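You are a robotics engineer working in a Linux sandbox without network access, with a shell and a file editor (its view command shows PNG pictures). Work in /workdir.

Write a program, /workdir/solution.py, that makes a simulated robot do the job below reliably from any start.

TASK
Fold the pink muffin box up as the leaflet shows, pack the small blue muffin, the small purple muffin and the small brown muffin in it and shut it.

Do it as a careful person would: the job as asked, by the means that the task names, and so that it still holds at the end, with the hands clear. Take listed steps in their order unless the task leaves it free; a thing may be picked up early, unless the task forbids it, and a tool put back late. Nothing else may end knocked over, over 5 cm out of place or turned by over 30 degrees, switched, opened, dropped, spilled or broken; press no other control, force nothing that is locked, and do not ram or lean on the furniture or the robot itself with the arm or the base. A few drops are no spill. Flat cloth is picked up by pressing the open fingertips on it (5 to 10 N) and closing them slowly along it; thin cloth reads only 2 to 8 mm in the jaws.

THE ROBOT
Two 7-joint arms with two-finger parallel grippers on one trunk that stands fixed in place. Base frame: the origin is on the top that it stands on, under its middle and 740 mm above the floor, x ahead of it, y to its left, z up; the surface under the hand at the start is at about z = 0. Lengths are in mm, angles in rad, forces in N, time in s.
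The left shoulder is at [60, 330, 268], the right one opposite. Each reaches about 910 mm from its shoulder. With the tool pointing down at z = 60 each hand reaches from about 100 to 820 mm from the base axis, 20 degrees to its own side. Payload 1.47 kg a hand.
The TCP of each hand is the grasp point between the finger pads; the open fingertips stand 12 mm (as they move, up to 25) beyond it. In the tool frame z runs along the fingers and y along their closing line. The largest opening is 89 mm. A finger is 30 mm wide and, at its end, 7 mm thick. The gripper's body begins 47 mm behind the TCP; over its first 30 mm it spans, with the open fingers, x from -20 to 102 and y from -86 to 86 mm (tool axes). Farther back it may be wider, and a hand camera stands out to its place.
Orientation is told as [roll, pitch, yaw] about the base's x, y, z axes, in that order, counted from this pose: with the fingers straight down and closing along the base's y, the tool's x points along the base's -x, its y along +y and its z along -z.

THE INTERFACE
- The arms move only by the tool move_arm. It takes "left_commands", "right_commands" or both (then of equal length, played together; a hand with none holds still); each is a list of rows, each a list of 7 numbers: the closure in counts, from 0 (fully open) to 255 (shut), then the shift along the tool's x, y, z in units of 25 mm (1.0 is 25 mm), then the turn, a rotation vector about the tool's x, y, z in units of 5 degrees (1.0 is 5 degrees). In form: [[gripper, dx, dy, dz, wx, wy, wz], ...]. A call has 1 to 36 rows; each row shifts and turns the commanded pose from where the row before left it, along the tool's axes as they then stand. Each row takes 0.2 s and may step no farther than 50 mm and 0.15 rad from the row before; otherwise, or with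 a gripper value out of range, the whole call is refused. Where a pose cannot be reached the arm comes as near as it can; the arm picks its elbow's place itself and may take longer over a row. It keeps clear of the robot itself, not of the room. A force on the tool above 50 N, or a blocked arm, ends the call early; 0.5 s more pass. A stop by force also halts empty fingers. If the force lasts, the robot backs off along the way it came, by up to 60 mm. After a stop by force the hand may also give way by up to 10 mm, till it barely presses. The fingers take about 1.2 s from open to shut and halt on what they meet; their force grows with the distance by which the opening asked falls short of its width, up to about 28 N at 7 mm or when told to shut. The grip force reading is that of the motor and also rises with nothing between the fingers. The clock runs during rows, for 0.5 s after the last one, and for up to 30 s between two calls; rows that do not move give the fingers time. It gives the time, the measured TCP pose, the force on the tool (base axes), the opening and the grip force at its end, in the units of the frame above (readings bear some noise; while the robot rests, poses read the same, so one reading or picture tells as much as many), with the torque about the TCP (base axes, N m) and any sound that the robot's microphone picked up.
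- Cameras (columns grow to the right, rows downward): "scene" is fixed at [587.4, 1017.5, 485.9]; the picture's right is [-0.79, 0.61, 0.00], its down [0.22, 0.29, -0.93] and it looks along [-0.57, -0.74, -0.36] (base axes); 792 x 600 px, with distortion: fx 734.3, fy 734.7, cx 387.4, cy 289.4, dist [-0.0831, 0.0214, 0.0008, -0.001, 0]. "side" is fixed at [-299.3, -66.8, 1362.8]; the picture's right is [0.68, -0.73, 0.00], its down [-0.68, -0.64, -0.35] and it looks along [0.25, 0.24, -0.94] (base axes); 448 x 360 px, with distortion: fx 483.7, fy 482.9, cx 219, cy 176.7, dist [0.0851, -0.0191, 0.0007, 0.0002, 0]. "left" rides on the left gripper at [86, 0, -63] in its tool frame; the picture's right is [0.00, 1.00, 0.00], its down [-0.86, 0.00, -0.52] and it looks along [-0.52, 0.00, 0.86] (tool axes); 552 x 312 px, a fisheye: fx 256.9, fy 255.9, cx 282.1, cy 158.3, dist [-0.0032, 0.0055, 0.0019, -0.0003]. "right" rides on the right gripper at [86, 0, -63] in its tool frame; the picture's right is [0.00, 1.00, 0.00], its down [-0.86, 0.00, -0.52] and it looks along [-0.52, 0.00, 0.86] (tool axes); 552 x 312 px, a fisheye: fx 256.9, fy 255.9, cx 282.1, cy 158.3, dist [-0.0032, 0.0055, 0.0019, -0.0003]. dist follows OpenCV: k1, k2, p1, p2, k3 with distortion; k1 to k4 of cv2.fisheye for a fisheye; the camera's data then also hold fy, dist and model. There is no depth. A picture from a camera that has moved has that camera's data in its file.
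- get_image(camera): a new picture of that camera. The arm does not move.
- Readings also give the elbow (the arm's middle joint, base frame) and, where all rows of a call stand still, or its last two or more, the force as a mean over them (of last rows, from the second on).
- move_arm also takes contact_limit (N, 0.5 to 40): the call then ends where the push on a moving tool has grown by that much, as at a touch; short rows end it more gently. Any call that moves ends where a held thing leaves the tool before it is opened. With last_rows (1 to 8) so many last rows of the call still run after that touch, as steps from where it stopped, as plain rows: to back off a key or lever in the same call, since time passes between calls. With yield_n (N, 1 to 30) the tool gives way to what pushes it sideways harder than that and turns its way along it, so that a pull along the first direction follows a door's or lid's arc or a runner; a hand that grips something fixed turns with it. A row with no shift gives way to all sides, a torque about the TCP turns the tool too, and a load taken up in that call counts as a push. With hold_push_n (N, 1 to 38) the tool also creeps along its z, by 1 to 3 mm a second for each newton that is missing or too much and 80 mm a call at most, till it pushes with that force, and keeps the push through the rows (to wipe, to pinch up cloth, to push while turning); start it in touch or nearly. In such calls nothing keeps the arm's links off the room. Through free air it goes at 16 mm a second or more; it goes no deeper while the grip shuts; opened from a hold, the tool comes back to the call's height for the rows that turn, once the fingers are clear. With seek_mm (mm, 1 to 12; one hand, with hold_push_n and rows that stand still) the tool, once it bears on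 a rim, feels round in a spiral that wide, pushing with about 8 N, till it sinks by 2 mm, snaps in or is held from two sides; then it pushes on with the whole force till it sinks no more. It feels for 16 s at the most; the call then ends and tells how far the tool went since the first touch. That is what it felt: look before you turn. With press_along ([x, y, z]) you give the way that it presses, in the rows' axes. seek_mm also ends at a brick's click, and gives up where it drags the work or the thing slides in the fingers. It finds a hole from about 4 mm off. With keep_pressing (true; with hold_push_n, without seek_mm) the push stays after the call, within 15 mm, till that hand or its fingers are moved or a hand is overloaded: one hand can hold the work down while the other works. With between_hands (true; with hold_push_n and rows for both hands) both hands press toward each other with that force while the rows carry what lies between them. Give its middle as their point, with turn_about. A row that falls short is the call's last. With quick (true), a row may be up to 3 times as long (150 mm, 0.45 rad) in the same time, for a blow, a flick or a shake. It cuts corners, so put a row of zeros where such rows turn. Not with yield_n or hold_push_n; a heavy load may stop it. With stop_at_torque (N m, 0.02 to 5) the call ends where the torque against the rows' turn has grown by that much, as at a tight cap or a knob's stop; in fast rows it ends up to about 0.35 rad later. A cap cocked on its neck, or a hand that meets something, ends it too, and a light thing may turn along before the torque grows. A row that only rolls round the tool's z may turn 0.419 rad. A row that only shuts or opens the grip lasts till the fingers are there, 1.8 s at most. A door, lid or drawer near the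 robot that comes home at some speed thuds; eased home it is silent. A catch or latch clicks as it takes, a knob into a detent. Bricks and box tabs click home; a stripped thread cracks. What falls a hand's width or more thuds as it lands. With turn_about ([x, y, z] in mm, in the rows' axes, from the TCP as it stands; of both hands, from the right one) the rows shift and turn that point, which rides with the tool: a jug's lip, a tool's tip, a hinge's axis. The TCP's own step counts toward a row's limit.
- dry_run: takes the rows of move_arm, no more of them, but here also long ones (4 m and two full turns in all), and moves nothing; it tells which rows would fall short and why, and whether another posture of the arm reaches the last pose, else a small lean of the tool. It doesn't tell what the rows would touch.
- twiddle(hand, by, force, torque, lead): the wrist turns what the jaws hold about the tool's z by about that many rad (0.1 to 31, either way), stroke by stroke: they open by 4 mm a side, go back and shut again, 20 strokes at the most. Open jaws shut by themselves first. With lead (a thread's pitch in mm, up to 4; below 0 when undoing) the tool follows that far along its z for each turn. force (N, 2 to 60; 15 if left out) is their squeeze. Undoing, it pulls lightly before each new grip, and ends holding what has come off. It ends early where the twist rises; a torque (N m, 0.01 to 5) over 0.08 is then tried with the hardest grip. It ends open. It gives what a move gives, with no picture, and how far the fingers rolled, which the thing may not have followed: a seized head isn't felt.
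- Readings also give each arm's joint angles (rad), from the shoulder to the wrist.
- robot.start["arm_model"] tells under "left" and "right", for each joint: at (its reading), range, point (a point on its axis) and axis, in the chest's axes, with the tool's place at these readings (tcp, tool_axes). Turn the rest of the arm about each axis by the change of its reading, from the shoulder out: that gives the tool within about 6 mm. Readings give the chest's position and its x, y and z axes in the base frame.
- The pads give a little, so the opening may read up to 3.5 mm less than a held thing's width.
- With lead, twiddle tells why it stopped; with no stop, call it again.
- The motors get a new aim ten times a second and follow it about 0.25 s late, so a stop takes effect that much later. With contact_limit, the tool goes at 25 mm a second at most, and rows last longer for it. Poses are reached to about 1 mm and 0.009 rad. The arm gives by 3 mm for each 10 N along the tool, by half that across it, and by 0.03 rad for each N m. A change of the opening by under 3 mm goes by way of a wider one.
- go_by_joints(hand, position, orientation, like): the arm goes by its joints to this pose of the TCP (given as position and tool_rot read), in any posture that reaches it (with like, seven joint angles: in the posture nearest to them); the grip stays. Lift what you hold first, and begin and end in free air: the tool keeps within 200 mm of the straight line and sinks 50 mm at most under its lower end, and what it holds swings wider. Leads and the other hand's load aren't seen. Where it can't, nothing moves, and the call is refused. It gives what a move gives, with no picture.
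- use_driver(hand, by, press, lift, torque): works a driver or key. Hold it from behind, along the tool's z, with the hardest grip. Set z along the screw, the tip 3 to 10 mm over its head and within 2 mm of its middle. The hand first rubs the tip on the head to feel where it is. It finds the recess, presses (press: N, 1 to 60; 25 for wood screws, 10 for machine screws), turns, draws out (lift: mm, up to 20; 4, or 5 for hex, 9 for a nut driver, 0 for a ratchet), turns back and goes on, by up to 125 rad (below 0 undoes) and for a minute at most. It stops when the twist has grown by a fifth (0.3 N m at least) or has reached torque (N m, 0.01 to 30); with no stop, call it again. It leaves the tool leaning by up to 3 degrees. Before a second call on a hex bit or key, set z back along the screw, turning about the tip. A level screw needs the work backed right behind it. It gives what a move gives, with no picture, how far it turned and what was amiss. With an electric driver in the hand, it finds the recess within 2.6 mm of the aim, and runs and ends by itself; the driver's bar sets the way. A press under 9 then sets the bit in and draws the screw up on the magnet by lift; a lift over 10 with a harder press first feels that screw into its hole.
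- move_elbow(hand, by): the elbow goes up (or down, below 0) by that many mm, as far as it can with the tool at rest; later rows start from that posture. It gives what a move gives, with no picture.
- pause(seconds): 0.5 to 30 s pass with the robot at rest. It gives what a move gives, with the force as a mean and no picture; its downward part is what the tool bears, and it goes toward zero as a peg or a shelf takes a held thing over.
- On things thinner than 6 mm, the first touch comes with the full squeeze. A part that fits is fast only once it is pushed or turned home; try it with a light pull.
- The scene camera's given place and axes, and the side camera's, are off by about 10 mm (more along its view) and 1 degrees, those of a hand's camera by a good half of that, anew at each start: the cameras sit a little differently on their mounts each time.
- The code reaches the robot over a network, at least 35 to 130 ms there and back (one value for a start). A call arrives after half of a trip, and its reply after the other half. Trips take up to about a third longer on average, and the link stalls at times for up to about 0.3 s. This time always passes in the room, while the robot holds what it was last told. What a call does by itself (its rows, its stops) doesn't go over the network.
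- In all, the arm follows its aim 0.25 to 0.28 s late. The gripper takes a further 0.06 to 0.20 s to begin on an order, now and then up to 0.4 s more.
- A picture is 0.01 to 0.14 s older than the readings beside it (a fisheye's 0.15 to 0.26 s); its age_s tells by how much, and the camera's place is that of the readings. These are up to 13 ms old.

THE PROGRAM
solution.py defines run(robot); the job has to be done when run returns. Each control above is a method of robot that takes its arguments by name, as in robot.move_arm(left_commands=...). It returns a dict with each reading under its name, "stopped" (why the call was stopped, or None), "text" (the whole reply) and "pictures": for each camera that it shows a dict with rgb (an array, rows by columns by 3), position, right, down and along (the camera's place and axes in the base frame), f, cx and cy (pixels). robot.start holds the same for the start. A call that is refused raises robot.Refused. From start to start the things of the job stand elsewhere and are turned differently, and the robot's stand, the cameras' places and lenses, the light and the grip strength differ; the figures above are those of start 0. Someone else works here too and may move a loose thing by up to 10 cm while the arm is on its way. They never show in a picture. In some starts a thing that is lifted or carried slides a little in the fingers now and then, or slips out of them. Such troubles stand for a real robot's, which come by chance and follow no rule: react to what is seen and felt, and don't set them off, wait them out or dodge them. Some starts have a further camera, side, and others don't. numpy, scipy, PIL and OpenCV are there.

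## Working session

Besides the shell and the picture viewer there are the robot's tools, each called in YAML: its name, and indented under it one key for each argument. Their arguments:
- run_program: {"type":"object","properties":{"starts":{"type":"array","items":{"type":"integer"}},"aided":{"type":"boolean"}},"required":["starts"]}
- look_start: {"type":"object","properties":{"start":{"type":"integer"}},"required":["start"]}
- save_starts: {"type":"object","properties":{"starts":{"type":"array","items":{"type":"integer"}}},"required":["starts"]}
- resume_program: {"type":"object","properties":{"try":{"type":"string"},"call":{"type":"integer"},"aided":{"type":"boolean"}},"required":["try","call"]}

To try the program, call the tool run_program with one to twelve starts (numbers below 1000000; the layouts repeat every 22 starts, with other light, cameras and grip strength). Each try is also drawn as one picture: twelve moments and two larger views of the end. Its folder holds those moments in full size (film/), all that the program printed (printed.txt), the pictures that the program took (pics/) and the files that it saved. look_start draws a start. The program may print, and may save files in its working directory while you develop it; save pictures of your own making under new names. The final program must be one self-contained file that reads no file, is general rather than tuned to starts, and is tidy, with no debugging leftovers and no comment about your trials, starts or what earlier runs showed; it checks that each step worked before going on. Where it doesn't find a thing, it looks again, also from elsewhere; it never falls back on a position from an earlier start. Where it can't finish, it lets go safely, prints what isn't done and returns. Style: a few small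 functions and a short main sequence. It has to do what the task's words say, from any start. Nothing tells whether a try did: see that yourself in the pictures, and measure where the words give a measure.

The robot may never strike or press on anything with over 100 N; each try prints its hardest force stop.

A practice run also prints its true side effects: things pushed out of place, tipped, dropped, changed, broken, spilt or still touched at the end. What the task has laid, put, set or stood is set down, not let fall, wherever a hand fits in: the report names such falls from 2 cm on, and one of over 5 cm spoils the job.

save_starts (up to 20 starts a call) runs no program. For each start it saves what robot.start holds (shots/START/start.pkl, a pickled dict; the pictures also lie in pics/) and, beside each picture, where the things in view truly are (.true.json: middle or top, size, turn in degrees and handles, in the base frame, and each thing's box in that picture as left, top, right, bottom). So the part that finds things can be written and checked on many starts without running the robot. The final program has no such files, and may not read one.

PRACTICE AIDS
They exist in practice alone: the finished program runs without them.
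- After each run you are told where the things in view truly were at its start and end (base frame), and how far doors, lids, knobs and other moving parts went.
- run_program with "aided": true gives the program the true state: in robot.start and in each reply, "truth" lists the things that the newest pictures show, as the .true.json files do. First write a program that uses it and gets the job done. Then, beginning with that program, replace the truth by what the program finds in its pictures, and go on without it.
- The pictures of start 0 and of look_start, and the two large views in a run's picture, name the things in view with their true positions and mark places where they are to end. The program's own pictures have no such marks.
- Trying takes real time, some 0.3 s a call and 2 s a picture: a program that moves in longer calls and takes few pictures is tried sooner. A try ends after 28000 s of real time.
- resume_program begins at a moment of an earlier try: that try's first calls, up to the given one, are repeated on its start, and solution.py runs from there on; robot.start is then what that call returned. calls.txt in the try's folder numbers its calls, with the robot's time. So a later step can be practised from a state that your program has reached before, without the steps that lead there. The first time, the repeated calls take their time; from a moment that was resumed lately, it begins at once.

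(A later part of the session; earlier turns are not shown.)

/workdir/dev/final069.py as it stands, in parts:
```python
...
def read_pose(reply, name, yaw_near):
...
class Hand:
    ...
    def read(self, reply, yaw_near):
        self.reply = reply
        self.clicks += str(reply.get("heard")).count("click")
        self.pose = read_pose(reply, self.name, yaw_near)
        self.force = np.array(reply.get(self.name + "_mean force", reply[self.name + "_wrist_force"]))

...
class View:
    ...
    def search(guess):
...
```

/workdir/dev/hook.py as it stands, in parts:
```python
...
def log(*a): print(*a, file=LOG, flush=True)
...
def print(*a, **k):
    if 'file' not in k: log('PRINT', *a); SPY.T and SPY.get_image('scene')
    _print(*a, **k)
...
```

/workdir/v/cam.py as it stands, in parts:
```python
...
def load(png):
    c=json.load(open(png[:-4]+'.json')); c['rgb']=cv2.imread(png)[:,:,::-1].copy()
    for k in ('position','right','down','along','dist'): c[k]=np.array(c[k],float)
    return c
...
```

run_program:
  starts: [5009,5019]
  aided: true

```text
start 5009: the program ran to its end; ended at 905 s after 512 calls; force stops 0; side effects: none; picture: runs/070_start5009/film.png
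truly, at the start (base frame, mm): pink muffin box middle [144.0, -157.0, 2.0], turned 177.0 degrees; small blue muffin middle [239.0, 170.0, 21.0], turned 163.0 degrees; pink muffin box inside top [144.0, -159.0, 3.0], turned 177.0 degrees; small purple muffin middle [256.0, 257.0, 21.0], turned -127.0 degrees; small brown muffin middle [289.0, 339.0, 21.0], turned -57.0 degrees; box leaflet middle [408.0, -190.0, 133.0], turned -91.0 degrees; long platter middle [260.0, 256.0, 6.0], turned -17.0 degrees; pink muffin box left front ear middle [252.0, -55.0, 2.0], turned to -0.0 degrees (shut 90.0, open 0.0); pink muffin box left side middle [246.0, -162.0, 2.0], turned to -0.0 degrees (shut 90.0, open 0.0); pink muffin box left back ear middle [241.0, -269.0, 2.0], turned to 0.0 degrees (shut 90.0, open 0.0); pink muffin box front wall middle [150.0, -50.0, 2.0], turned to -0.0 degrees (shut 90.0, open 0.0); pink muffin box wall top middle [151.0, -21.0, 2.0], turned to -0.0 degrees (shut 90.0, open 0.0); pink muffin box inner wall middle [153.0, 7.0, 2.0], turned to 0.0 degrees (shut 90.0, open 0.0); pink muffin box back wall middle [139.0, -264.0, 2.0], turned to -0.0 degrees (shut 90.0, open 0.0)
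truly, at the end (base frame, mm): pink muffin box middle [221.0, -41.0, 2.0], turned 179.0 degrees; small blue muffin middle [220.0, -73.0, 20.0], turned 92.0 degrees; pink muffin box inside top [220.0, -43.0, 3.0], turned 179.0 degrees; small purple muffin middle [255.0, -20.0, 20.0], turned -107.0 degrees; small brown muffin middle [186.0, -18.0, 20.0], turned -60.0 degrees; box leaflet middle [424.0, -195.0, 133.0], turned -92.0 degrees; pink muffin box lid middle [220.0, -48.0, 51.0], turned to 93.4 degrees (shut 90.0, open 0.0); pink muffin box left back ear middle [267.0, -121.0, 27.0], turned to 89.5 degrees (shut 90.0, open 0.0); pink muffin box left lid wing middle [291.0, -47.0, 32.0], turned to 92.7 degrees (shut 90.0, open 0.0); pink muffin box back wall middle [218.0, -124.0, 27.0], turned to 87.6 degrees (shut 90.0, open 0.0); pink muffin box left side middle [297.0, -43.0, 27.0], turned to 89.8 degrees (shut 90.0, open 0.0); pink muffin box wall top middle [222.0, 37.0, 53.0], turned to 86.0 degrees (shut 90.0, open 0.0); long platter middle [260.0, 256.0, 6.0], turned -17.0 degrees; pink muffin box right lid wing middle [149.0, -44.0, 32.0], turned to 91.5 degrees (shut 90.0, open 0.0); pink muffin box left front ear middle [270.0, 36.0, 27.0], turned to 89.6 degrees (shut 90.0, open 0.0); pink muffin box right side middle [144.0, -39.0, 27.0], turned to 89.5 degrees (shut 90.0, open 0.0)
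truly, parts that move: pink muffin box left front ear turns from 90 (shut) to 0 (open) degrees: -0 at the start, -74.5 to 169.4 on the way, 89.6 at the end; pink muffin box left side turns from 90 (shut) to 0 (open) degrees: -0 at the start, -0 to 159.9 on the way, 89.8 at the end; pink muffin box left back ear turns from 90 (shut) to 0 (open) degrees: 0 at the start, -74.4 to 170.2 on the way, 89.5 at the end; pink muffin box front wall turns from 90 (shut) to 0 (open) degrees: -0 at the start, -0.2 to 90.5 on the way, 89.5 at the end; pink muffin box wall top turns from 90 (shut) to 0 (open) degrees: -0 at the start, -0.3 to 88.4 on the way, 86 at the end; pink muffin box inner wall turns from 90 (shut) to 0 (open) degrees: 0 at the start, 0 to 154.8 on the way, 93.2 at the end; pink muffin box back wall turns from 90 (shut) to 0 (open) degrees: -0 at the start, -0.9 to 90.5 on the way, 87.6 at the end; pink muffin box right front ear turns from 90 (shut) to 0 (open) degrees: -0 at the start, -74.7 to 171.6 on the way, 89.6 at the end
Again: an ear catches on the blank
The box is folded, packed and shut.

start 5019: the program ran to its end; ended at 894 s after 499 calls; force stops 0; side effects: none; picture: runs/070_start5019/film.png
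truly, at the start (base frame, mm): pink muffin box middle [74.0, -149.0, 2.0], turned 174.0 degrees; small blue muffin middle [98.0, 196.0, 21.0], turned 83.0 degrees; pink muffin box inside top [74.0, -151.0, 3.0], turned 174.0 degrees; small purple muffin middle [187.0, 193.0, 21.0], turned 153.0 degrees; small brown muffin middle [273.0, 174.0, 21.0], turned -137.0 degrees; box leaflet middle [336.0, -176.0, 133.0], turned -89.0 degrees; long platter middle [186.0, 189.0, 6.0], turned -97.0 degrees; pink muffin box left front ear middle [187.0, -53.0, 2.0], turned to -0.0 degrees (shut 90.0, open 0.0); pink muffin box left side middle [176.0, -160.0, 2.0], turned to -0.0 degrees (shut 90.0, open 0.0); folded blue t-shirt middle [242.0, 571.0, 31.0], turned -89.0 degrees; pink muffin box left back ear middle [165.0, -266.0, 2.0], turned to 0.0 degrees (shut 90.0, open 0.0); pink muffin box front wall middle [85.0, -42.0, 2.0], turned to -0.0 degrees (shut 90.0, open 0.0); pink muffin box wall top middle [88.0, -14.0, 2.0], turned to -0.0 degrees (shut 90.0, open 0.0); pink muffin box inner wall middle [91.0, 15.0, 2.0], turned to 0.0 degrees (shut 90.0, open 0.0); folded navy t-shirt middle [245.0, 575.0, 10.0], turned -91.0 degrees
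truly, at the end (base frame, mm): pink muffin box middle [148.0, -39.0, 2.0], turned 179.0 degrees; small blue muffin middle [179.0, -15.0, 20.0], turned 156.0 degrees; pink muffin box inside top [148.0, -40.0, 3.0], turned 179.0 degrees; small purple muffin middle [115.0, -13.0, 20.0], turned -162.0 degrees; small brown muffin middle [150.0, -67.0, 20.0], turned 152.0 degrees; box leaflet middle [346.0, -179.0, 133.0], turned -89.0 degrees; pink muffin box left back ear middle [194.0, -118.0, 27.0], turned to 89.5 degrees (shut 90.0, open 0.0); pink muffin box left lid wing middle [219.0, -44.0, 31.0], turned to 92.7 degrees (shut 90.0, open 0.0); pink muffin box left side middle [224.0, -40.0, 27.0], turned to 90.2 degrees (shut 90.0, open 0.0); pink muffin box lid middle [147.0, -46.0, 51.0], turned to 93.7 degrees (shut 90.0, open 0.0); pink muffin box back wall middle [146.0, -121.0, 27.0], turned to 87.6 degrees (shut 90.0, open 0.0); pink muffin box wall top middle [149.0, 40.0, 53.0], turned to 87.7 degrees (shut 90.0, open 0.0); pink muffin box left front ear middle [196.0, 39.0, 27.0], turned to 89.6 degrees (shut 90.0, open 0.0); pink muffin box right back ear middle [98.0, -116.0, 27.0], turned to 89.4 degrees (shut 90.0, open 0.0); pink muffin box lid flap middle [149.0, 32.0, 28.0], turned to 86.0 degrees (shut 90.0, open 0.0); pink muffin box inner wall middle [149.0, 36.0, 28.0], turned to 91.5 degrees (shut 90.0, open 0.0)
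truly, parts that move: pink muffin box left front ear turns from 90 (shut) to 0 (open) degrees: -0 at the start, -75 to 170 on the way, 89.6 at the end; pink muffin box left side turns from 90 (shut) to 0 (open) degrees: -0 at the start, -0 to 160.1 on the way, 90.2 at the end; pink muffin box left back ear turns from 90 (shut) to 0 (open) degrees: 0 at the start, -75 to 170.1 on the way, 89.5 at the end; pink muffin box front wall turns from 90 (shut) to 0 (open) degrees: -0 at the start, -0.2 to 90.5 on the way, 89.4 at the end; pink muffin box wall top turns from 90 (shut) to 0 (open) degrees: -0 at the start, -0.8 to 90.5 on the way, 87.7 at the end; pink muffin box inner wall turns from 90 (shut) to 0 (open) degrees: 0 at the start, 0 to 154.8 on the way, 91.5 at the end; pink muffin box back wall turns from 90 (shut) to 0 (open) degrees: -0 at the start, -1.5 to 90.5 on the way, 87.6 at the end; pink muffin box left lid wing turns from 90 (shut) to 0 (open) degrees: 0 at the start, 0 to 169.9 on the way, 92.7 at the end
The box is folded, packed and shut.
```

```bash
cd /workdir; grep -n -B16 -A28 "catches" runs/070_start5009/log.txt | cut -c1-200; echo; grep -E "fold_ear " runs/070_start5019/log.txt | head -6; echo; grep GAP runs/070*/log.txt; cat dev/ear1.py; cat dev/earchk.py
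```

```text
159-#147 park_right R[ 342.5 -191.5 122.9] w0 |
160-#148 park_right R[ 428.8 -430. 103.8] w0 |
161-#149 go_by_joints joints right [ 20. -10. -35. 144. -8. 45. -54.] -> [ -9. -8. -6. 144. -1. 44. -59.] |
162-#150 fold L[333. -82.2 214.3] w0 |
163-#151 go_by_joints joints left [ 39. 5. 18. 110. -1. 66. 148.] -> [ 65. 5. -9. 110. 1. 66. 146.] |
164-#152 fold pic left |
165-  SEE [ 332.1 -134.3    1.4] err [-0.9 -1.3  0.4] q0.98 
166-#153 fold_ears L[329.6 26.5 111.1] w0 |
167-#154 touch_down L[326.3 27.2 5.4] w0 |
168-#155 touch_down L[327.2 24.9 2.9] w0 row 4: TOUCH |
169-#156 hold_down L[326.8 25.3 2.7] w0 F[ 2 -1 7] |
170-#157 hold_down L[326.8 25.3 2.5] w0 F[-1 1 14] |
171-#158 fold_ears R[ 337.6 -241.1 112.9] w0 |
172-#159 fold_ear R[ 207.9 -217.6 15.7] w0 |
173-#160 fold_ear R[ 254.6 -248.6 9.9] w44 F[-2 -1 0] row 13: TOUCH | RBE51 RS92
174-#161 fold_ear R[ 221. -241.4 14.8] w0 | RBE17 RS87
175:PRINT Again: an ear catches on the blank
176-#162 print pic scene |
177-#163 rise R[ 221.9 -241.6 128. ] w0 |
178-#164 rise L[325.3 27.7 123.1] w0 |
179-#165 fold L[324.9 156.7 180.4] w0 |
180-#166 go_by_joints joints right [ 19. -53. 25. 167. 7. 71. -60.] -> [ 51. -49. -7. 167. -17. 74. -38.] |
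181-#167 park_right R[ 343. -252.5 120. ] w0 |
182-#168 park_right R[ 428.8 -435.8 105.8] w0 |
183-#169 go_by_joints joints right [ 33. -12. -49. 143. -13. 46. -51.] -> [ -9. -8. -7. 143. -1. 45. -60.] |
184-#170 fold L[ 414.5 -154.8 215.1] w0 |
185-#171 fold pic left |
186-  SEE! [ 332.5 -133.2    1.6] err [-0.5 -0.2  0.6] q0.96 {'far side': '93/88'}
187-#172 fold_ears L[326.8 25.2 112.1] w0 |
188-#173 touch_down L[326.8 26.3 6.9] w0 |
189-#174 touch_down L[329.1 27.5 3.1] w0 row 6: TOUCH |
190-#175 hold_down L[329.1 27.5 2.9] w0 F[-1 -1 7] |
191-#176 hold_down L[329.1 27.5 2.7] w0 F[-3 1 15] |
192-#177 fold_ears R[ 333. -244.3 112.7] w0 |
193-#178 fold_ear R[ 211. -215.2 13.8] w0 |
194-#179 fold_ear R[ 258.5 -239.9 12. ] w44 F[ 1 -2 1] | RBE69 RS90
195-#180 fold_ear R[ 262.1 -177.9 10.8] w11 | B(334,-133 y1.0) RBE170 RS89
196-#181 fold_ear R[ 284.6 -177.3 12.5] w76 | RBE91 RS87
197-#182 fold_ear R[ 286.2 -175.9 100.4] w76 |
198-#183 fold_ear R[ 456. -210.3 11.5] w0 |
199-#184 fold_ear R[ 413.4 -236.9 10.1] w44 F[ 0 -2 0] | LBE67 LS92
200-#185 fold_ear R[ 407.2 -175.9 10.7] w12 | B(333,-133 y1.0) LBE170 LS89
201-#186 fold_ear R[ 382.8 -173.7 12.2] w76 | LBE91 LS88
202-#187 fold_ear R[ 383.6 -171.9 96.5] w76 |
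203-#188 rise L[327.2 31.3 92. ] w0 | B(333,-132 y1.0) LS87

#171 fold_ear R[ 212.5 -219.9 17.6] w0 |
#172 fold_ear R[ 263.3 -242.9 13.4] w44 | RBE70
#173 fold_ear R[ 265.7 -182.2 11.2] w12 | RBE170 RS89
#174 fold_ear R[ 287.9 -178.7 11.9] w76 | RBE91
#175 fold_ear R[ 288.2 -179.9 97.6] w76 |
#176 fold_ear R[ 466. -205.6 10.9] w0 |

runs/070_start5009/log.txt:  GAP 16 [ 323.8 -202.4   84.7    0. ] [ 337.8 -204.5   92.6    0. ] row 20
runs/070_start5009/log.txt:  GAP 17 [ 323.4 -202.6   84.4    0. ] [ 337.  -204.4   94.9    0. ] row 18
runs/070_start5009/log.txt:  GAP 14 [ 403.7 -202.7   84.5    0. ] [ 391.9 -204.2   92.2    0. ] row 19
runs/070_start5009/log.txt:  GAP 14 [ 403.7 -202.7   84.5    0. ] [ 392.2 -204.9   91.7    0. ] row 16
runs/070_start5009/log.txt:  GAP 15 [ 404.9 -203.    84.6    0. ] [ 391.8 -204.8   91.9    0. ] row 20
runs/070_start5009/log.txt:  GAP 13 [ 404.8 -203.    84.6    0. ] [ 393.1 -203.3   91.3    0. ] row 12
runs/070_start5009/log.txt:  GAP 20 [ 390.4 -169.4  113.9    0. ] [ 388.5 -189.3  114.3    0. ] row 10
runs/070_start5009/log.txt:  GAP 16 [ 404.8 -203.1   84.6    0. ] [ 392.2 -204.8   95.     0. ] row 20
runs/070_start5009/log.txt:  GAP 19 [ 413.3 -197.   132.5    0. ] [ 396.  -203.7  127.6    0. ] row 10
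runs/070_start5009/log.txt:  GAP 20 [ 413.3 -197.1  132.5    0. ] [ 395.2 -203.9  134.8    0. ] row 0
runs/070_start5019/log.txt:  GAP 3 [ 292.7 -126.3  126.9    0. ] [ 296.1 -126.   127.     0. ] row 0
runs/070_start5019/log.txt:  GAP 15 [ 326.5 -182.4   84.5    0. ] [ 339.1 -184.5   92.1    0. ] row 19
runs/070_start5019/log.txt:  GAP 17 [ 326.4 -182.7   84.5    0. ] [ 339.3 -184.9   94.9    0. ] row 19
runs/070_start5019/log.txt:  GAP 16 [ 390.1 -178.    84.1    0. ] [ 377.  -180.7   91.8    0. ] row 20
runs/070_start5019/log.txt:  GAP 16 [ 390.4 -178.3   84.2    0. ] [ 377.1 -180.4   92.     0. ] row 19
runs/070_start5019/log.txt:  GAP 16 [ 390.4 -178.3   84.2    0. ] [ 376.9 -179.9   92.5    0. ] row 17
runs/070_start5019/log.txt:  GAP 18 [ 390.5 -178.4   84.2    0. ] [ 376.9 -180.6   95.2    0. ] row 21

def _stop(self): raise Trouble('dev stop')
_stop.__name__='stop'
Job.fold_front=_stop
def fold_ear(hand, box, side, end, yaw, lean=0):
    def at(angle, room=0):
        along, across = unit(angle)
        offset = 1.5 + room + 6.5 * abs(along) + 15 * abs(across)
        pad = 83 - 35 * across + offset * along
        opening = max(np.interp(angle, (20, 70, 100, 170), (70, 100, 100, 78)) - pad, 0)
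        tilt = np.interp(angle, (-10, 30), (lean, 0))
        v = 78 + 35 * along + offset * across
        return box.pose(side * (pad + opening / 2), end * v, 12 + tilt / 5, yaw, (0, tilt), opening)

    hand.move(shifted(at(-55, 7), 85 * UP), at(-55, 7))
    for a in (-50,-30,-20,-10,0,10,20,30,40,50,60):
        hand.move(at(a), step=10)
        T=SPY.T; n='left' if side>0 else 'right'
        log('   EAR', side, end, a, 'tip', box.local(fingertips(hand.pose)), 'side', T['B %s side'%n]['now'], 'ear', T['B %s %s ear'%(n,'front' if end>0 else 'back')]['now'], 'F', hand.force)
        if np.linalg.norm(hand.force)>12: raise Trouble('jam')
    hand.move(*[at(a) for a in np.linspace(70, 170, 11)], step=10, rest=4)
    free = box.pose(side * 50, end * 42, 12, yaw, opening=76)
    hand.move(free, step=3, rest=2)
    hand.move(shifted(free, 85 * UP))
import sys,glob,re,numpy as np
sys.path[:0]=['/tmp','/workdir/dev']; import fin as S; from pp import pics
from multiprocessing import Pool
np.set_printoptions(precision=0,suppress=True,linewidth=200)
TN={c:'B '+c.replace('far','left').replace('near','right').replace('wing','lid wing').replace('flap','lid flap') for c in S.CREASES}
def one(d):
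    run=d.split('/')[-1]; L=open(d+'/log.txt').read(); m=re.findall(r'CAL \[(.*?)\]',L); out=[]
    if not m: return out
    mount=np.array(m[-1].split(),float)[3:]
    first=re.search(r'#(\d+) fold_ears',L)
    if not first: return out
    last=re.search(r'#(\d+) fold_front',L); n0,n1=int(first[1]),int(last[1]) if last else 1e9
    base={**dict.fromkeys(S.CREASES,0),'far side':86,'near side':86,**dict.fromkeys(S.EARS,-36)}
    for p in pics(run):
        if p['camera']!='left' or not n0<p['n']<n1: continue
        T=p['T']; b=T['B']; tr=np.array([T[TN[e]]['now'] for e in S.EARS])
        pose=np.array([*b['centre'][:2],b['yaw']%360-180])+[2,-2,0.5]
        gs=[np.r_[pose,list({**base,**o}.values())] for o in ({},S.EARS,*S.EAR_MISSED)]
        st,q=S.fit_box([S.View(p['pic'],mount)],gs); B=S.Box(st); f=np.array([B.angles[e] for e in S.EARS])
        out.append('%s %s #%d true %s fit %s q%.2f'%('ok   ' if (f>61).all()==(tr>61).all() else 'WRONG',run,p['n'],tr,f,q))
    return out
if __name__=='__main__':
    ds=sorted(x for p in sys.argv[1:] for x in glob.glob('/workdir/runs/'+p+'*') if glob.glob(x+'/pics.pkl'))
    with Pool(4) as P:
        for o in P.imap(one,ds):
            for l in o: print(l,flush=True)
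```

```bash
cd /workdir; python3 - <<'E'
def seg(d):
    rows=[l.split() for l in open(f'runs/{d}/calls.txt')]
    t=0;cur=[];out=[]
    for r in rows:
        cur.append(('%.1f'%(float(r[1])-t))+('j' if r[3]=='go_by_joints' else '')); t=float(r[1])
        if r[3]=='get_image': out.append((r[0],t,cur)); cur=[]
    return out
for d in ('069_start5009','070_start5009'):
    print(d)
    for n,t,c in seg(d):
        if t>440 and len(c)>6: print(n,t,len(c),' '.join(c))
E
```

```text
069_start5009
264 472.3 57 3.5 1.7 1.2 1.7 1.6 1.6 2.1 1.0 1.0 1.7 1.2 2.0 1.8 2.4 1.3 2.2 4.1 3.0 1.0 1.0 2.3 1.0 1.4 1.6 3.6 1.7 1.3 2.9 3.0 1.8 3.3 3.0 1.6 1.7 1.8 2.1 3.5 2.3 1.2 2.4 2.1 0.7 1.8 1.2 1.4 1.9 1.3 1.4 1.4 2.3 1.4 1.5 1.0 1.7 1.1j 1.3 0.1
273 487.2 9 2.9 0.9 1.8 3.2 1.8 1.3 1.0 2.0 0.0
305 547.0 32 3.6 1.4 1.8 1.8 1.5 2.8 1.4 1.0 0.9 2.7 1.2 3.3 1.8 2.8 1.1 3.0 1.4 1.2 1.9 4.2 2.4 1.0 1.0 2.3 1.0 1.6 1.2 1.1 1.8 0.9j 4.6 0.1
314 561.9 9 3.6 1.2 1.7 2.0 2.0 1.4 1.0 1.9 0.1
356 634.4 42 1.5 1.2 2.4 1.8 1.8 2.1 1.4 1.0 1.0 2.6 1.2 3.3 2.0 1.0 0.9 1.0 1.2 1.0 2.4 1.2 3.3 2.0 3.2 1.1 3.0 1.2 1.2 2.1 5.1 2.4 1.0 2.4 0.9 1.6 1.2 1.2 1.4j 1.2 1.5 1.2j 2.2 0.1
385 688.7 29 1.4 1.9 2.2 2.0 1.7 2.6 1.4 1.0 0.9 2.8 1.0 3.4 1.7 3.1 1.0 2.9 1.4 1.2 2.0 4.1 3.0 1.0 2.4 1.1 2.3 1.2j 1.3 2.3 0.0
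401 713.0 16 2.6 1.2 1.5 1.4 1.4 1.5 0.9 1.9 1.6 1.5 1.4 1.8 1.2 2.1 2.2 0.1
421 754.9 20 2.6 1.2 1.7 1.2 1.3 2.2 1.0 1.9 5.4 1.4 1.0 1.9 2.2 5.6 3.5 2.6 1.6 1.3 2.2 0.1
440 781.5 12 1.0 1.8 2.1 1.4 2.5 2.0 3.7 1.8 1.5 1.0 1.2 0.1
456 806.8 12 1.0 1.8 2.1 1.4 2.9 2.2 3.8 1.6 1.6 0.9 1.4 0.1
472 831.1 12 1.1 2.0 2.1 1.3 2.6 1.1 4.0 1.8 1.5 1.0 2.0 0.1
495 878.6 23 2.4 1.8 1.9 2.0 5.0 3.5 4.4 3.1 1.6 2.6 1.6 1.3 1.2 1.0 2.2 0.7 2.0 1.2 1.4 2.3 2.1 2.2 0.0
503 893.2 8 3.7 1.2 3.1 1.2 1.0 3.2 1.1j 0.1
513 911.6 7 2.8 1.6 1.8 3.3 1.2 1.4 0.0
070_start5009
268 474.7 60 2.8 1.8 1.2 1.7 1.6 1.8 1.4 1.0 1.0 1.9 1.2 2.0 1.8 2.4 1.3 2.0 4.2 3.0 1.0 1.0 2.3 1.0 1.4 1.6 3.6 1.8 1.3 3.0 2.9 1.8 3.6 2.8 1.6 1.8 2.1 1.7 3.6 1.4 1.2 1.9 1.6 1.6 1.6 1.1 1.4 1.4 1.4 1.4 1.4 1.4 1.3 2.4 1.4 1.5 1.0 1.7 1.1j 1.2 1.2j 0.1
277 489.7 9 2.8 1.0 1.8 3.2 1.8 1.4 1.0 2.0 0.0
310 554.3 33 3.7 1.3 1.7 1.8 1.8 2.8 1.4 1.0 1.0 2.7 1.1 3.4 1.8 2.6 1.3 3.0 1.4 1.2 2.2 4.3 2.4 1.0 1.2 2.4 1.8 1.6 1.2 1.2 2.4 1.9j 4.7 1.3j 0.0
319 569.3 9 3.7 1.0 1.8 1.9 2.0 1.4 1.0 2.2 0.0
365 646.1 46 1.5 1.4 2.0 1.8 1.5 2.0 1.4 1.0 1.0 1.2 1.2 0.9 2.3 1.2 3.3 2.0 1.0 1.0 2.4 1.2 1.0 1.1 1.1 3.4 2.0 3.4 1.2 3.0 1.4 1.1 2.0 5.3 2.4 1.0 2.4 1.1 1.6 1.3 1.2 1.6j 1.2 1.5 1.1j 2.2 0.8j 0.1
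394 699.6 29 1.4 1.3 2.3 2.0 1.8 2.6 1.4 1.0 1.0 2.7 1.2 3.4 1.8 2.7 1.0 3.0 1.4 1.1 2.0 4.2 3.0 1.0 2.4 1.0 1.6 1.0j 2.0 2.2 0.0
414 740.8 20 2.5 1.2 1.6 1.1 1.4 2.2 1.0 2.0 5.4 1.4 0.9 2.0 2.2 5.6 3.6 1.8 1.7 1.3 2.2 0.1
435 771.0 13 0.9 2.0 2.1 1.4 2.8 2.0 3.7 2.0 1.6 1.0 1.9 1.2j 0.0
454 801.5 14 1.1 2.0 2.8 1.4 2.3 1.2 3.7 1.8 1.6 0.9 2.3j 1.4 1.3j 0.1
470 826.0 12 1.0 2.0 2.1 1.4 2.5 1.2 4.0 1.8 1.6 0.9 2.0 0.1
493 871.3 23 2.6 1.8 1.2 2.0 5.0 3.6 3.6 2.4 1.6 2.6 1.6 1.4 1.4 1.0 2.2 0.8 2.0 1.1 1.4 1.6 2.2 2.2 0.0
501 886.4 8 3.9 1.2 3.4 1.3 1.0 3.2 1.0j 0.1
511 904.5 7 2.9 1.5 1.9 3.4 1.1 1.4 0.1
```

```bash
cd /workdir; cat > dev/creep.py <<'E'
import pickle,glob,re,sys,numpy as np
sys.path.insert(0,'/workdir/dev'); import final069 as S
np.set_printoptions(precision=1,suppress=True,linewidth=200)
def recs(d):
    f=open(d+'/rec.pkl','rb'); R={}
    while True:
        try: n,r=pickle.load(f); R[n]=r
        except Exception: return R
def T(r): return {t['name'].replace('pink muffin box','B').strip():t for t in r.get('truth',[])}
if __name__=='__main__':
  out=[]
  for d in sorted(x for p in sys.argv[1:] for x in glob.glob('runs/'+p+'*')):
    try: L=open(d+'/log.txt').read()
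    except: continue
    sh=[int(x) for x in re.findall(r'#(\d+) shut_lid',L)]; rb=[int(x) for x in re.findall(r'#(\d+) raise_back_wall',L)]
    if not sh or 'packed and shut' not in L: continue
    R=recs(d)
    def val(n,k):
        for m in range(n,0,-1):
            t=T(R[m]).get(k)
            if t: return t['now']
    if val(max(R),'B lid') is None: continue
    pb=int(re.search(r'#(\d+) push_box',L)[1]); e=max(R)
    last=[n for n in range(sh[0],pb) if re.search(r'#%d shut_lid R'%n,L)][-1]
    F=max((np.linalg.norm(R[n]['left_wrist_force']) for n in rb[1:] if 'left_wrist_force' in R[n]))
    out.append((val(rb[0],'B lid flap'),val(sh[0],'B lid flap'),d[5:],[val(n,'B lid') for n in (last-1,last,last+1,pb,pb+4,e)],val(e,'B lid flap'),val(e,'B inner wall'),val(sh[0],'B left lid wing'),val(sh[0],'B right lid wing'),round(F)))
  for o in sorted(out,key=lambda o:o[1]): print(*o)
E
python3 dev/creep.py 058 060 061 067 068 070
python3 - <<'E'
import sys; sys.path.insert(0,'/workdir/dev')
from creep import *
for d,ns in (('runs/070_start5009',(159,160,178,179,180,183,184)),('runs/068_start3017',(172,173,215)),('runs/070_start5019',(171,172))):
    R=recs(d)
    for n in ns: print(d,n,S.read_pose(R[n],'right',-90),np.degrees(R[n]['right_joint angles']).round(), R[n]['text'].split('\n')[0][:150])
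E
```

```text
66.5 66.4 058_start73 [93.2, 93.3, 93.3, 93.3, 93.2, 93.2] 86.5 92.9 91.1 88.3 16
66.6 66.5 058_start68 [94.1, 94.1, 94.1, 94.1, 94.1, 94.1] 85.6 91.7 90.4 88.7 21
66.6 66.6 058_start69 [93.3, 93.3, 93.3, 93.3, 93.3, 93.3] 86.5 91.7 92.1 89.5 16
66.8 66.7 058_start67 [92.5, 92.7, 92.7, 92.7, 92.7, 92.7] 87.0 93.2 91.8 92.6 16
66.7 66.8 058_start66 [93.9, 93.9, 93.9, 93.9, 93.9, 93.9] 85.9 93.2 90.8 88.6 16
67.0 66.9 058_start70 [93.7, 93.8, 93.8, 93.8, 93.8, 93.8] 86.0 92.5 91.0 92.8 16
66.9 66.9 058_start78 [93.9, 93.9, 93.9, 93.9, 93.9, 93.9] 85.9 91.7 91.3 88.8 16
67.5 67.4 058_start79 [93.7, 93.8, 93.8, 93.8, 93.8, 93.8] 86.0 92.0 90.7 91.5 20
68.3 68.2 061_start2215 [92.9, 93.2, 93.2, 93.2, 93.1, 93.1] 86.6 93.0 93.3 92.1 17
68.3 68.2 070_start5009 [93.4, 93.4, 93.4, 93.4, 93.4, 93.4] 86.4 93.2 92.7 91.5 16
68.5 68.4 061_start2208 [92.7, 92.9, 92.9, 92.9, 92.8, 92.8] 86.9 92.4 93.4 92.2 15
68.4 68.5 061_start2209 [93.6, 93.8, 93.8, 93.8, 93.7, 93.7] 86.0 93.1 94.0 93.1 17
68.5 68.5 068_start4007 [93.4, 93.4, 93.4, 93.4, 93.3, 93.3] 86.4 90.3 93.1 92.1 17
68.7 68.7 060_start1015 [93.6, 93.6, 93.6, 93.6, 93.5, 93.5] 86.2 92.8 94.1 91.5 16
68.9 68.8 061_start2210 [94.4, 94.4, 94.4, 94.4, 94.4, 94.4] 85.3 93.1 92.3 90.8 15
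68.8 68.8 061_start2213 [94.3, 94.3, 94.3, 94.3, 94.2, 94.2] 85.5 91.8 93.2 90.3 17
68.9 68.8 070_start5019 [93.6, 93.8, 93.8, 93.8, 93.7, 93.7] 86.0 91.5 92.8 91.7 16
68.8 68.9 061_start2211 [94.7, 94.7, 94.7, 94.7, 94.7, 94.7] 85.0 92.6 93.7 96.2 17
68.9 68.9 067_start4007 [94.2, 94.2, 94.2, 94.2, 94.2, 94.2] 85.5 91.1 89.2 90.6 17
68.9 68.9 067_start4009 [93.6, 93.6, 93.6, 93.6, 93.5, 93.5] 86.2 90.8 93.1 93.8 16
68.9 68.9 068_start3017 [93.4, 93.4, 93.4, 93.4, 93.3, 93.3] 86.5 90.4 89.8 94.2 16
68.9 68.9 068_start4005 [93.7, 93.7, 93.7, 93.7, 93.7, 93.7] 86.1 93.0 93.7 91.6 15
69.1 69.1 068_start4013 [93.8, 93.8, 93.8, 93.8, 93.8, 93.8] 86.0 93.2 93.8 94.7 17
69.3 69.2 060_start1013 [93.8, 93.9, 93.9, 93.9, 93.9, 93.9] 85.9 93.0 91.5 93.7 17
69.3 69.2 060_start1018 [93.9, 93.9, 93.9, 93.9, 93.6, 93.6] 86.2 93.4 93.3 91.8 16
69.2 69.2 061_start2214 [94.4, 94.4, 94.4, 94.4, 94.3, 94.3] 85.4 92.1 93.2 93.7 17
69.3 69.3 060_start1017 [93.7, 93.7, 93.7, 93.7, 93.6, 93.6] 86.1 92.2 93.7 91.0 16
69.2 69.3 061_start2205 [93.7, 93.7, 93.7, 93.7, 93.7, 93.7] 86.1 92.3 93.6 92.7 17
69.3 69.3 061_start2216 [94.1, 94.1, 94.1, 94.1, 94.0, 94.0] 85.7 92.8 92.9 91.0 15
69.3 69.3 061_start2217 [93.9, 93.9, 93.9, 93.9, 93.9, 93.9] 85.8 92.3 90.0 94.7 18
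69.4 69.3 068_start4004 [93.8, 93.8, 93.8, 93.8, 93.8, 93.8] 86.0 92.3 93.6 93.3 24
69.1 69.4 067_start4011 [93.4, 93.4, 93.4, 93.4, 93.3, 93.3] 86.4 92.3 89.7 90.1 16
69.5 69.4 067_start4012 [94.1, 94.1, 94.1, 94.1, 93.9, 93.9] 85.8 90.2 90.7 91.2 16
69.6 69.6 068_start4003 [93.6, 93.6, 93.6, 93.6, 93.5, 93.5] 86.3 93.7 93.3 93.9 18
69.8 69.7 060_start1049 [94.2, 94.2, 94.2, 94.2, 94.2, 94.2] 85.6 92.6 89.5 91.3 16
69.5 69.9 061_start2212 [94.3, 94.3, 94.3, 94.3, 94.2, 94.2] 85.5 92.4 94.7 92.0 16
70.0 70.0 058_start71 [93.2, 93.4, 93.4, 93.4, 93.4, 93.4] 86.4 91.7 91.9 90.2 17
70.3 70.3 061_start2207 [93.0, 93.0, 93.0, 93.0, 93.0, 93.0] 86.7 92.5 93.7 91.5 16
runs/070_start5009 159 [ 207.8 -210.8   39.3  -88.8   -0.3   16.1    0.2] [ 21. -27.  35. 175.   8.  41. -46.] clock: 270.2
runs/070_start5009 160 [ 254.5 -248.7   33.6  -88.6   -0.2   -0.2   44. ] [ 14. -28.  14. 181.  15.  27. -78.] clock: 274.4
runs/070_start5009 178 [ 210.9 -208.2   37.4  -88.6   -0.2   16.4    0. ] [ 20. -25.  35. 174.   6.  40. -45.] clock: 301.2
runs/070_start5009 179 [ 258.5 -240.    35.7  -88.5   -0.1   -0.2   44.1] [ 18. -26.  10. 179.  11.  27. -74.] clock: 305.3
runs/070_start5009 180 [ 262.1 -178.    36.   -88.4   -0.1   -0.1   11.2] [ 23. -17.  18. 173.  13.  24. -63.] clock: 308.7
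runs/070_start5009 183 [ 456.1 -210.3   36.1  -88.4    0.3    0.     0. ] [ 11.  11.   6. 140.  -2.  29. -73.] clock: 314.3
runs/070_start5009 184 [ 413.4 -236.9   33.9  -88.4    0.1    0.    43.6] [  9.   4.   6. 151.  -1.  26. -76.] clock: 318.3
runs/068_start3017 172 [ 208.  -208.6   37.2  -89.1   -0.1   16.1    0. ] [ 21. -26.  36. 174.   8.  40. -45.] clock: 306.0
runs/068_start3017 173 [ 255.9 -245.4   33.9  -89.1    0.    -0.1   43.6] [ 17. -27.  11. 180.  11.  27. -75.] clock: 310.3
runs/068_start3017 215 [ 259.9 -240.1   35.6  -89.2    0.3   -0.3   43.9] [ 18. -25.  10. 179.  10.  27. -73.] clock: 378.2
runs/070_start5019 171 [ 212.3 -213.    41.2  -88.    -0.5   16.3    0. ] [ 20. -27.  35. 175.   7.  41. -47.] clock: 298.1
runs/070_start5019 172 [ 263.3 -243.    37.2  -88.    -0.1   -0.3   43.5] [ 16. -26.  11. 179.  11.  27. -76.] clock: 302.2
```

```bash
cd /workdir; dev/mk final; cmp solution.py dev/final069.py && cmp solution.py runs/069_start5000/solution.py && echo same
```

```text
same
```

run_program:
  starts: [6006,6007,6008,6010,6016,6020,6022,6023,6025,6026,6027,6044]

```text
start 6006: the program ran to its end; ended at 842 s after 469 calls; force stops 0; side effects: none; picture: runs/071_start6006/film.png
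truly, at the start (base frame, mm): pink muffin box middle [194.0, 155.0, 2.0], turned 176.0 degrees; small blue muffin middle [206.0, 473.0, 21.0], turned -111.0 degrees; pink muffin box inside top [194.0, 153.0, 3.0], turned 176.0 degrees; small purple muffin middle [121.0, 497.0, 21.0], turned -41.0 degrees; small brown muffin middle [42.0, 537.0, 21.0], turned 29.0 degrees; box leaflet middle [417.0, 121.0, 133.0], turned -92.0 degrees; pink muffin box left back ear middle [289.0, 41.0, 2.0], turned to 0.0 degrees (shut 90.0, open 0.0); pink muffin box left side middle [296.0, 148.0, 2.0], turned to -0.0 degrees (shut 90.0, open 0.0); pink muffin box left lid wing middle [271.0, -64.0, 2.0], turned to 0.0 degrees (shut 90.0, open 0.0); pink muffin box back wall middle [187.0, 48.0, 2.0], turned to -0.0 degrees (shut 90.0, open 0.0); pink muffin box left front ear middle [303.0, 255.0, 2.0], turned to -0.0 degrees (shut 90.0, open 0.0); pink muffin box lid middle [180.0, -54.0, 2.0], turned to 0.0 degrees (shut 90.0, open 0.0); pink muffin box front wall middle [202.0, 262.0, 2.0], turned to -0.0 degrees (shut 90.0, open 0.0); pink muffin box wall top middle [204.0, 291.0, 2.0], turned to -0.0 degrees (shut 90.0, open 0.0); pink muffin box right back ear middle [85.0, 55.0, 2.0], turned to 0.0 degrees (shut 90.0, open 0.0); folded blue t-shirt middle [292.0, 871.0, 31.0], turned -89.0 degrees
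truly, at the end (base frame, mm): pink muffin box middle [216.0, 201.0, 2.0], turned 180.0 degrees; pink muffin box inside top [216.0, 199.0, 3.0], turned 180.0 degrees; small brown muffin middle [217.0, 174.0, 20.0], turned -156.0 degrees; box leaflet middle [414.0, 119.0, 133.0], turned -91.0 degrees; pink muffin box left back ear middle [264.0, 122.0, 27.0], turned to 89.5 degrees (shut 90.0, open 0.0); pink muffin box lid middle [216.0, 194.0, 50.0], turned to 94.4 degrees (shut 90.0, open 0.0); pink muffin box back wall middle [216.0, 118.0, 27.0], turned to 87.7 degrees (shut 90.0, open 0.0); pink muffin box left lid wing middle [287.0, 196.0, 30.0], turned to 92.2 degrees (shut 90.0, open 0.0); pink muffin box left side middle [293.0, 201.0, 27.0], turned to 89.8 degrees (shut 90.0, open 0.0); pink muffin box right back ear middle [168.0, 123.0, 27.0], turned to 89.5 degrees (shut 90.0, open 0.0); pink muffin box wall top middle [216.0, 280.0, 53.0], turned to 87.5 degrees (shut 90.0, open 0.0); pink muffin box right lid wing middle [145.0, 197.0, 30.0], turned to 93.4 degrees (shut 90.0, open 0.0); pink muffin box right side middle [139.0, 201.0, 27.0], turned to 89.7 degrees (shut 90.0, open 0.0); pink muffin box left front ear middle [264.0, 279.0, 27.0], turned to 89.6 degrees (shut 90.0, open 0.0); pink muffin box lid flap middle [216.0, 271.0, 26.0], turned to 85.4 degrees (shut 90.0, open 0.0); pink muffin box inner wall middle [216.0, 276.0, 28.0], turned to 91.7 degrees (shut 90.0, open 0.0)
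truly, parts that move: pink muffin box left back ear turns from 90 (shut) to 0 (open) degrees: 0 at the start, -75 to 169.3 on the way, 89.5 at the end; pink muffin box left side turns from 90 (shut) to 0 (open) degrees: -0 at the start, -0 to 160.1 on the way, 89.8 at the end; pink muffin box left lid wing turns from 90 (shut) to 0 (open) degrees: 0 at the start, 0 to 170.6 on the way, 92.2 at the end; pink muffin box back wall turns from 90 (shut) to 0 (open) degrees: -0 at the start, -1.1 to 90.5 on the way, 87.7 at the end; pink muffin box left front ear turns from 90 (shut) to 0 (open) degrees: -0 at the start, -75.1 to 171.8 on the way, 89.6 at the end; pink muffin box lid turns from 90 (shut) to 0 (open) degrees: 0 at the start, -0.7 to 94.5 on the way, 94.4 at the end; pink muffin box front wall turns from 90 (shut) to 0 (open) degrees: -0 at the start, -0.2 to 90.5 on the way, 89.4 at the end; pink muffin box wall top turns from 90 (shut) to 0 (open) degrees: -0 at the start, -0.4 to 90.3 on the way, 87.5 at the end
The box is folded, packed and shut.

start 6007: the program ran to its end; ended at 823 s after 454 calls; force stops 0; side effects: none; picture: runs/071_start6007/film.png
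truly, at the start (base frame, mm): pink muffin box middle [126.0, 154.0, 2.0], turned 166.0 degrees; small blue muffin middle [213.0, 589.0, 21.0], turned 33.0 degrees; pink muffin box inside top [126.0, 153.0, 3.0], turned 166.0 degrees; small purple muffin middle [268.0, 519.0, 21.0], turned 103.0 degrees; small brown muffin middle [309.0, 441.0, 21.0], turned 173.0 degrees; box leaflet middle [396.0, 110.0, 133.0], turned -89.0 degrees; pink muffin box left side middle [225.0, 130.0, 2.0], turned to -0.0 degrees (shut 90.0, open 0.0); pink muffin box left front ear middle [251.0, 234.0, 2.0], turned to -0.0 degrees (shut 90.0, open 0.0); pink muffin box left back ear middle [199.0, 26.0, 2.0], turned to 0.0 degrees (shut 90.0, open 0.0); folded blue t-shirt middle [292.0, 871.0, 31.0], turned -89.0 degrees; folded navy t-shirt middle [295.0, 875.0, 10.0], turned -91.0 degrees; long platter middle [264.0, 517.0, 6.0], turned -147.0 degrees; pink muffin box left lid wing middle [164.0, -74.0, 2.0], turned to 0.0 degrees (shut 90.0, open 0.0)
truly, at the end (base frame, mm): pink muffin box middle [208.0, 194.0, 2.0], turned 179.0 degrees; pink muffin box inside top [208.0, 193.0, 3.0], turned 179.0 degrees; small brown muffin middle [237.0, 216.0, 20.0], turned 146.0 degrees; box leaflet middle [406.0, 112.0, 133.0], turned -89.0 degrees; pink muffin box left back ear middle [254.0, 115.0, 27.0], turned to 89.5 degrees (shut 90.0, open 0.0); pink muffin box lid middle [207.0, 187.0, 51.0], turned to 93.9 degrees (shut 90.0, open 0.0); pink muffin box back wall middle [205.0, 112.0, 27.0], turned to 87.6 degrees (shut 90.0, open 0.0); pink muffin box left lid wing middle [279.0, 188.0, 31.0], turned to 92.5 degrees (shut 90.0, open 0.0); pink muffin box left side middle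 [284.0, 192.0, 27.0], turned to 89.9 degrees (shut 90.0, open 0.0); pink muffin box right back ear middle [157.0, 117.0, 27.0], turned to 89.5 degrees (shut 90.0, open 0.0); pink muffin box wall top middle [210.0, 273.0, 53.0], turned to 85.8 degrees (shut 90.0, open 0.0); pink muffin box right lid wing middle [136.0, 192.0, 31.0], turned to 92.5 degrees (shut 90.0, open 0.0); pink muffin box left front ear middle [257.0, 272.0, 27.0], turned to 89.6 degrees (shut 90.0, open 0.0); pink muffin box right side middle [131.0, 196.0, 27.0], turned to 89.5 degrees (shut 90.0, open 0.0); pink muffin box lid flap middle [209.0, 265.0, 28.0], turned to 85.9 degrees (shut 90.0, open 0.0); pink muffin box inner wall middle [210.0, 269.0, 28.0], turned to 93.4 degrees (shut 90.0, open 0.0)
truly, parts that move: pink muffin box left side turns from 90 (shut) to 0 (open) degrees: -0 at the start, -0 to 159.7 on the way, 89.9 at the end; pink muffin box left front ear turns from 90 (shut) to 0 (open) degrees: -0 at the start, -73.6 to 171.4 on the way, 89.6 at the end; pink muffin box left back ear turns from 90 (shut) to 0 (open) degrees: 0 at the start, -73.6 to 170.6 on the way, 89.5 at the end; pink muffin box left lid wing turns from 90 (shut) to 0 (open) degrees: 0 at the start, 0 to 170.9 on the way, 92.5 at the end; pink muffin box inner wall turns from 90 (shut) to 0 (open) degrees: 0 at the start, 0 to 154.8 on the way, 93.4 at the end; pink muffin box wall top turns from 90 (shut) to 0 (open) degrees: -0 at the start, -0.7 to 88.1 on the way, 85.8 at the end; pink muffin box front wall turns from 90 (shut) to 0 (open) degrees: -0 at the start, -0.2 to 90.5 on the way, 89.5 at the end; pink muffin box right front ear turns from 90 (shut) to 0 (open) degrees: -0 at the start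, -71.1 to 169.9 on the way, 89.6 at the end
The box is folded, packed and shut.

start 6008: the program ran to its end; ended at 904 s after 500 calls; force stops 0; side effects: none; picture: runs/071_start6008/film.png
truly, at the start (base frame, mm): pink muffin box middle [125.0, 153.0, 2.0], turned 168.0 degrees; small blue muffin middle [122.0, 599.0, 21.0], turned 52.0 degrees; pink muffin box inside top [125.0, 151.0, 3.0], turned 168.0 degrees; small purple muffin middle [196.0, 550.0, 21.0], turned 122.0 degrees; small brown muffin middle [260.0, 489.0, 21.0], turned -168.0 degrees; box leaflet middle [403.0, 149.0, 133.0], turned -101.0 degrees; pink muffin box left side middle [225.0, 131.0, 2.0], turned to -0.0 degrees (shut 90.0, open 0.0); pink muffin box left front ear middle [248.0, 236.0, 2.0], turned to -0.0 degrees (shut 90.0, open 0.0); pink muffin box left back ear middle [202.0, 27.0, 2.0], turned to 0.0 degrees (shut 90.0, open 0.0); folded blue t-shirt middle [292.0, 871.0, 31.0], turned -89.0 degrees; long platter middle [194.0, 547.0, 6.0], turned -128.0 degrees; folded navy t-shirt middle [295.0, 875.0, 10.0], turned -91.0 degrees; pink muffin box left lid wing middle [169.0, -74.0, 2.0], turned to 0.0 degrees (shut 90.0, open 0.0)
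truly, at the end (base frame, mm): pink muffin box middle [179.0, 188.0, 2.0], turned -180.0 degrees; small blue muffin middle [181.0, 155.0, 20.0], turned -115.0 degrees; pink muffin box inside top [179.0, 186.0, 3.0], turned -180.0 degrees; small purple muffin middle [145.0, 212.0, 20.0], turned 64.0 degrees; small brown muffin middle [207.0, 212.0, 20.0], turned 153.0 degrees; box leaflet middle [408.0, 155.0, 133.0], turned -101.0 degrees; pink muffin box lid middle [179.0, 181.0, 50.0], turned to 94.3 degrees (shut 90.0, open 0.0); pink muffin box left lid wing middle [250.0, 184.0, 30.0], turned to 93.1 degrees (shut 90.0, open 0.0); pink muffin box left back ear middle [228.0, 110.0, 27.0], turned to 89.5 degrees (shut 90.0, open 0.0); pink muffin box left side middle [256.0, 189.0, 27.0], turned to 90.2 degrees (shut 90.0, open 0.0); pink muffin box back wall middle [180.0, 105.0, 27.0], turned to 87.7 degrees (shut 90.0, open 0.0); pink muffin box wall top middle [179.0, 266.0, 53.0], turned to 87.4 degrees (shut 90.0, open 0.0); pink muffin box right back ear middle [132.0, 109.0, 27.0], turned to 89.5 degrees (shut 90.0, open 0.0); pink muffin box left front ear middle [226.0, 267.0, 27.0], turned to 89.6 degrees (shut 90.0, open 0.0); pink muffin box lid flap middle [179.0, 258.0, 26.0], turned to 85.4 degrees (shut 90.0, open 0.0); pink muffin box inner wall middle [179.0, 263.0, 28.0], turned to 91.8 degrees (shut 90.0, open 0.0)
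truly, parts that move: pink muffin box left side turns from 90 (shut) to 0 (open) degrees: -0 at the start, -0 to 160 on the way, 90.2 at the end; pink muffin box left front ear turns from 90 (shut) to 0 (open) degrees: -0 at the start, -74.6 to 170.2 on the way, 89.6 at the end; pink muffin box left back ear turns from 90 (shut) to 0 (open) degrees: 0 at the start, -74.6 to 169.5 on the way, 89.5 at the end; pink muffin box left lid wing turns from 90 (shut) to 0 (open) degrees: 0 at the start, 0 to 172 on the way, 93.1 at the end; pink muffin box inner wall turns from 90 (shut) to 0 (open) degrees: 0 at the start, 0 to 154.8 on the way, 91.8 at the end; pink muffin box wall top turns from 90 (shut) to 0 (open) degrees: -0 at the start, -0.3 to 90.2 on the way, 87.4 at the end; pink muffin box front wall turns from 90 (shut) to 0 (open) degrees: -0 at the start, -0.2 to 90.6 on the way, 89.4 at the end; pink muffin box back wall turns from 90 (shut) to 0 (open) degrees: -0 at the start, -2.1 to 90.5 on the way, 87.7 at the end
Again: an ear catches on the blank
The box is folded, packed and shut.

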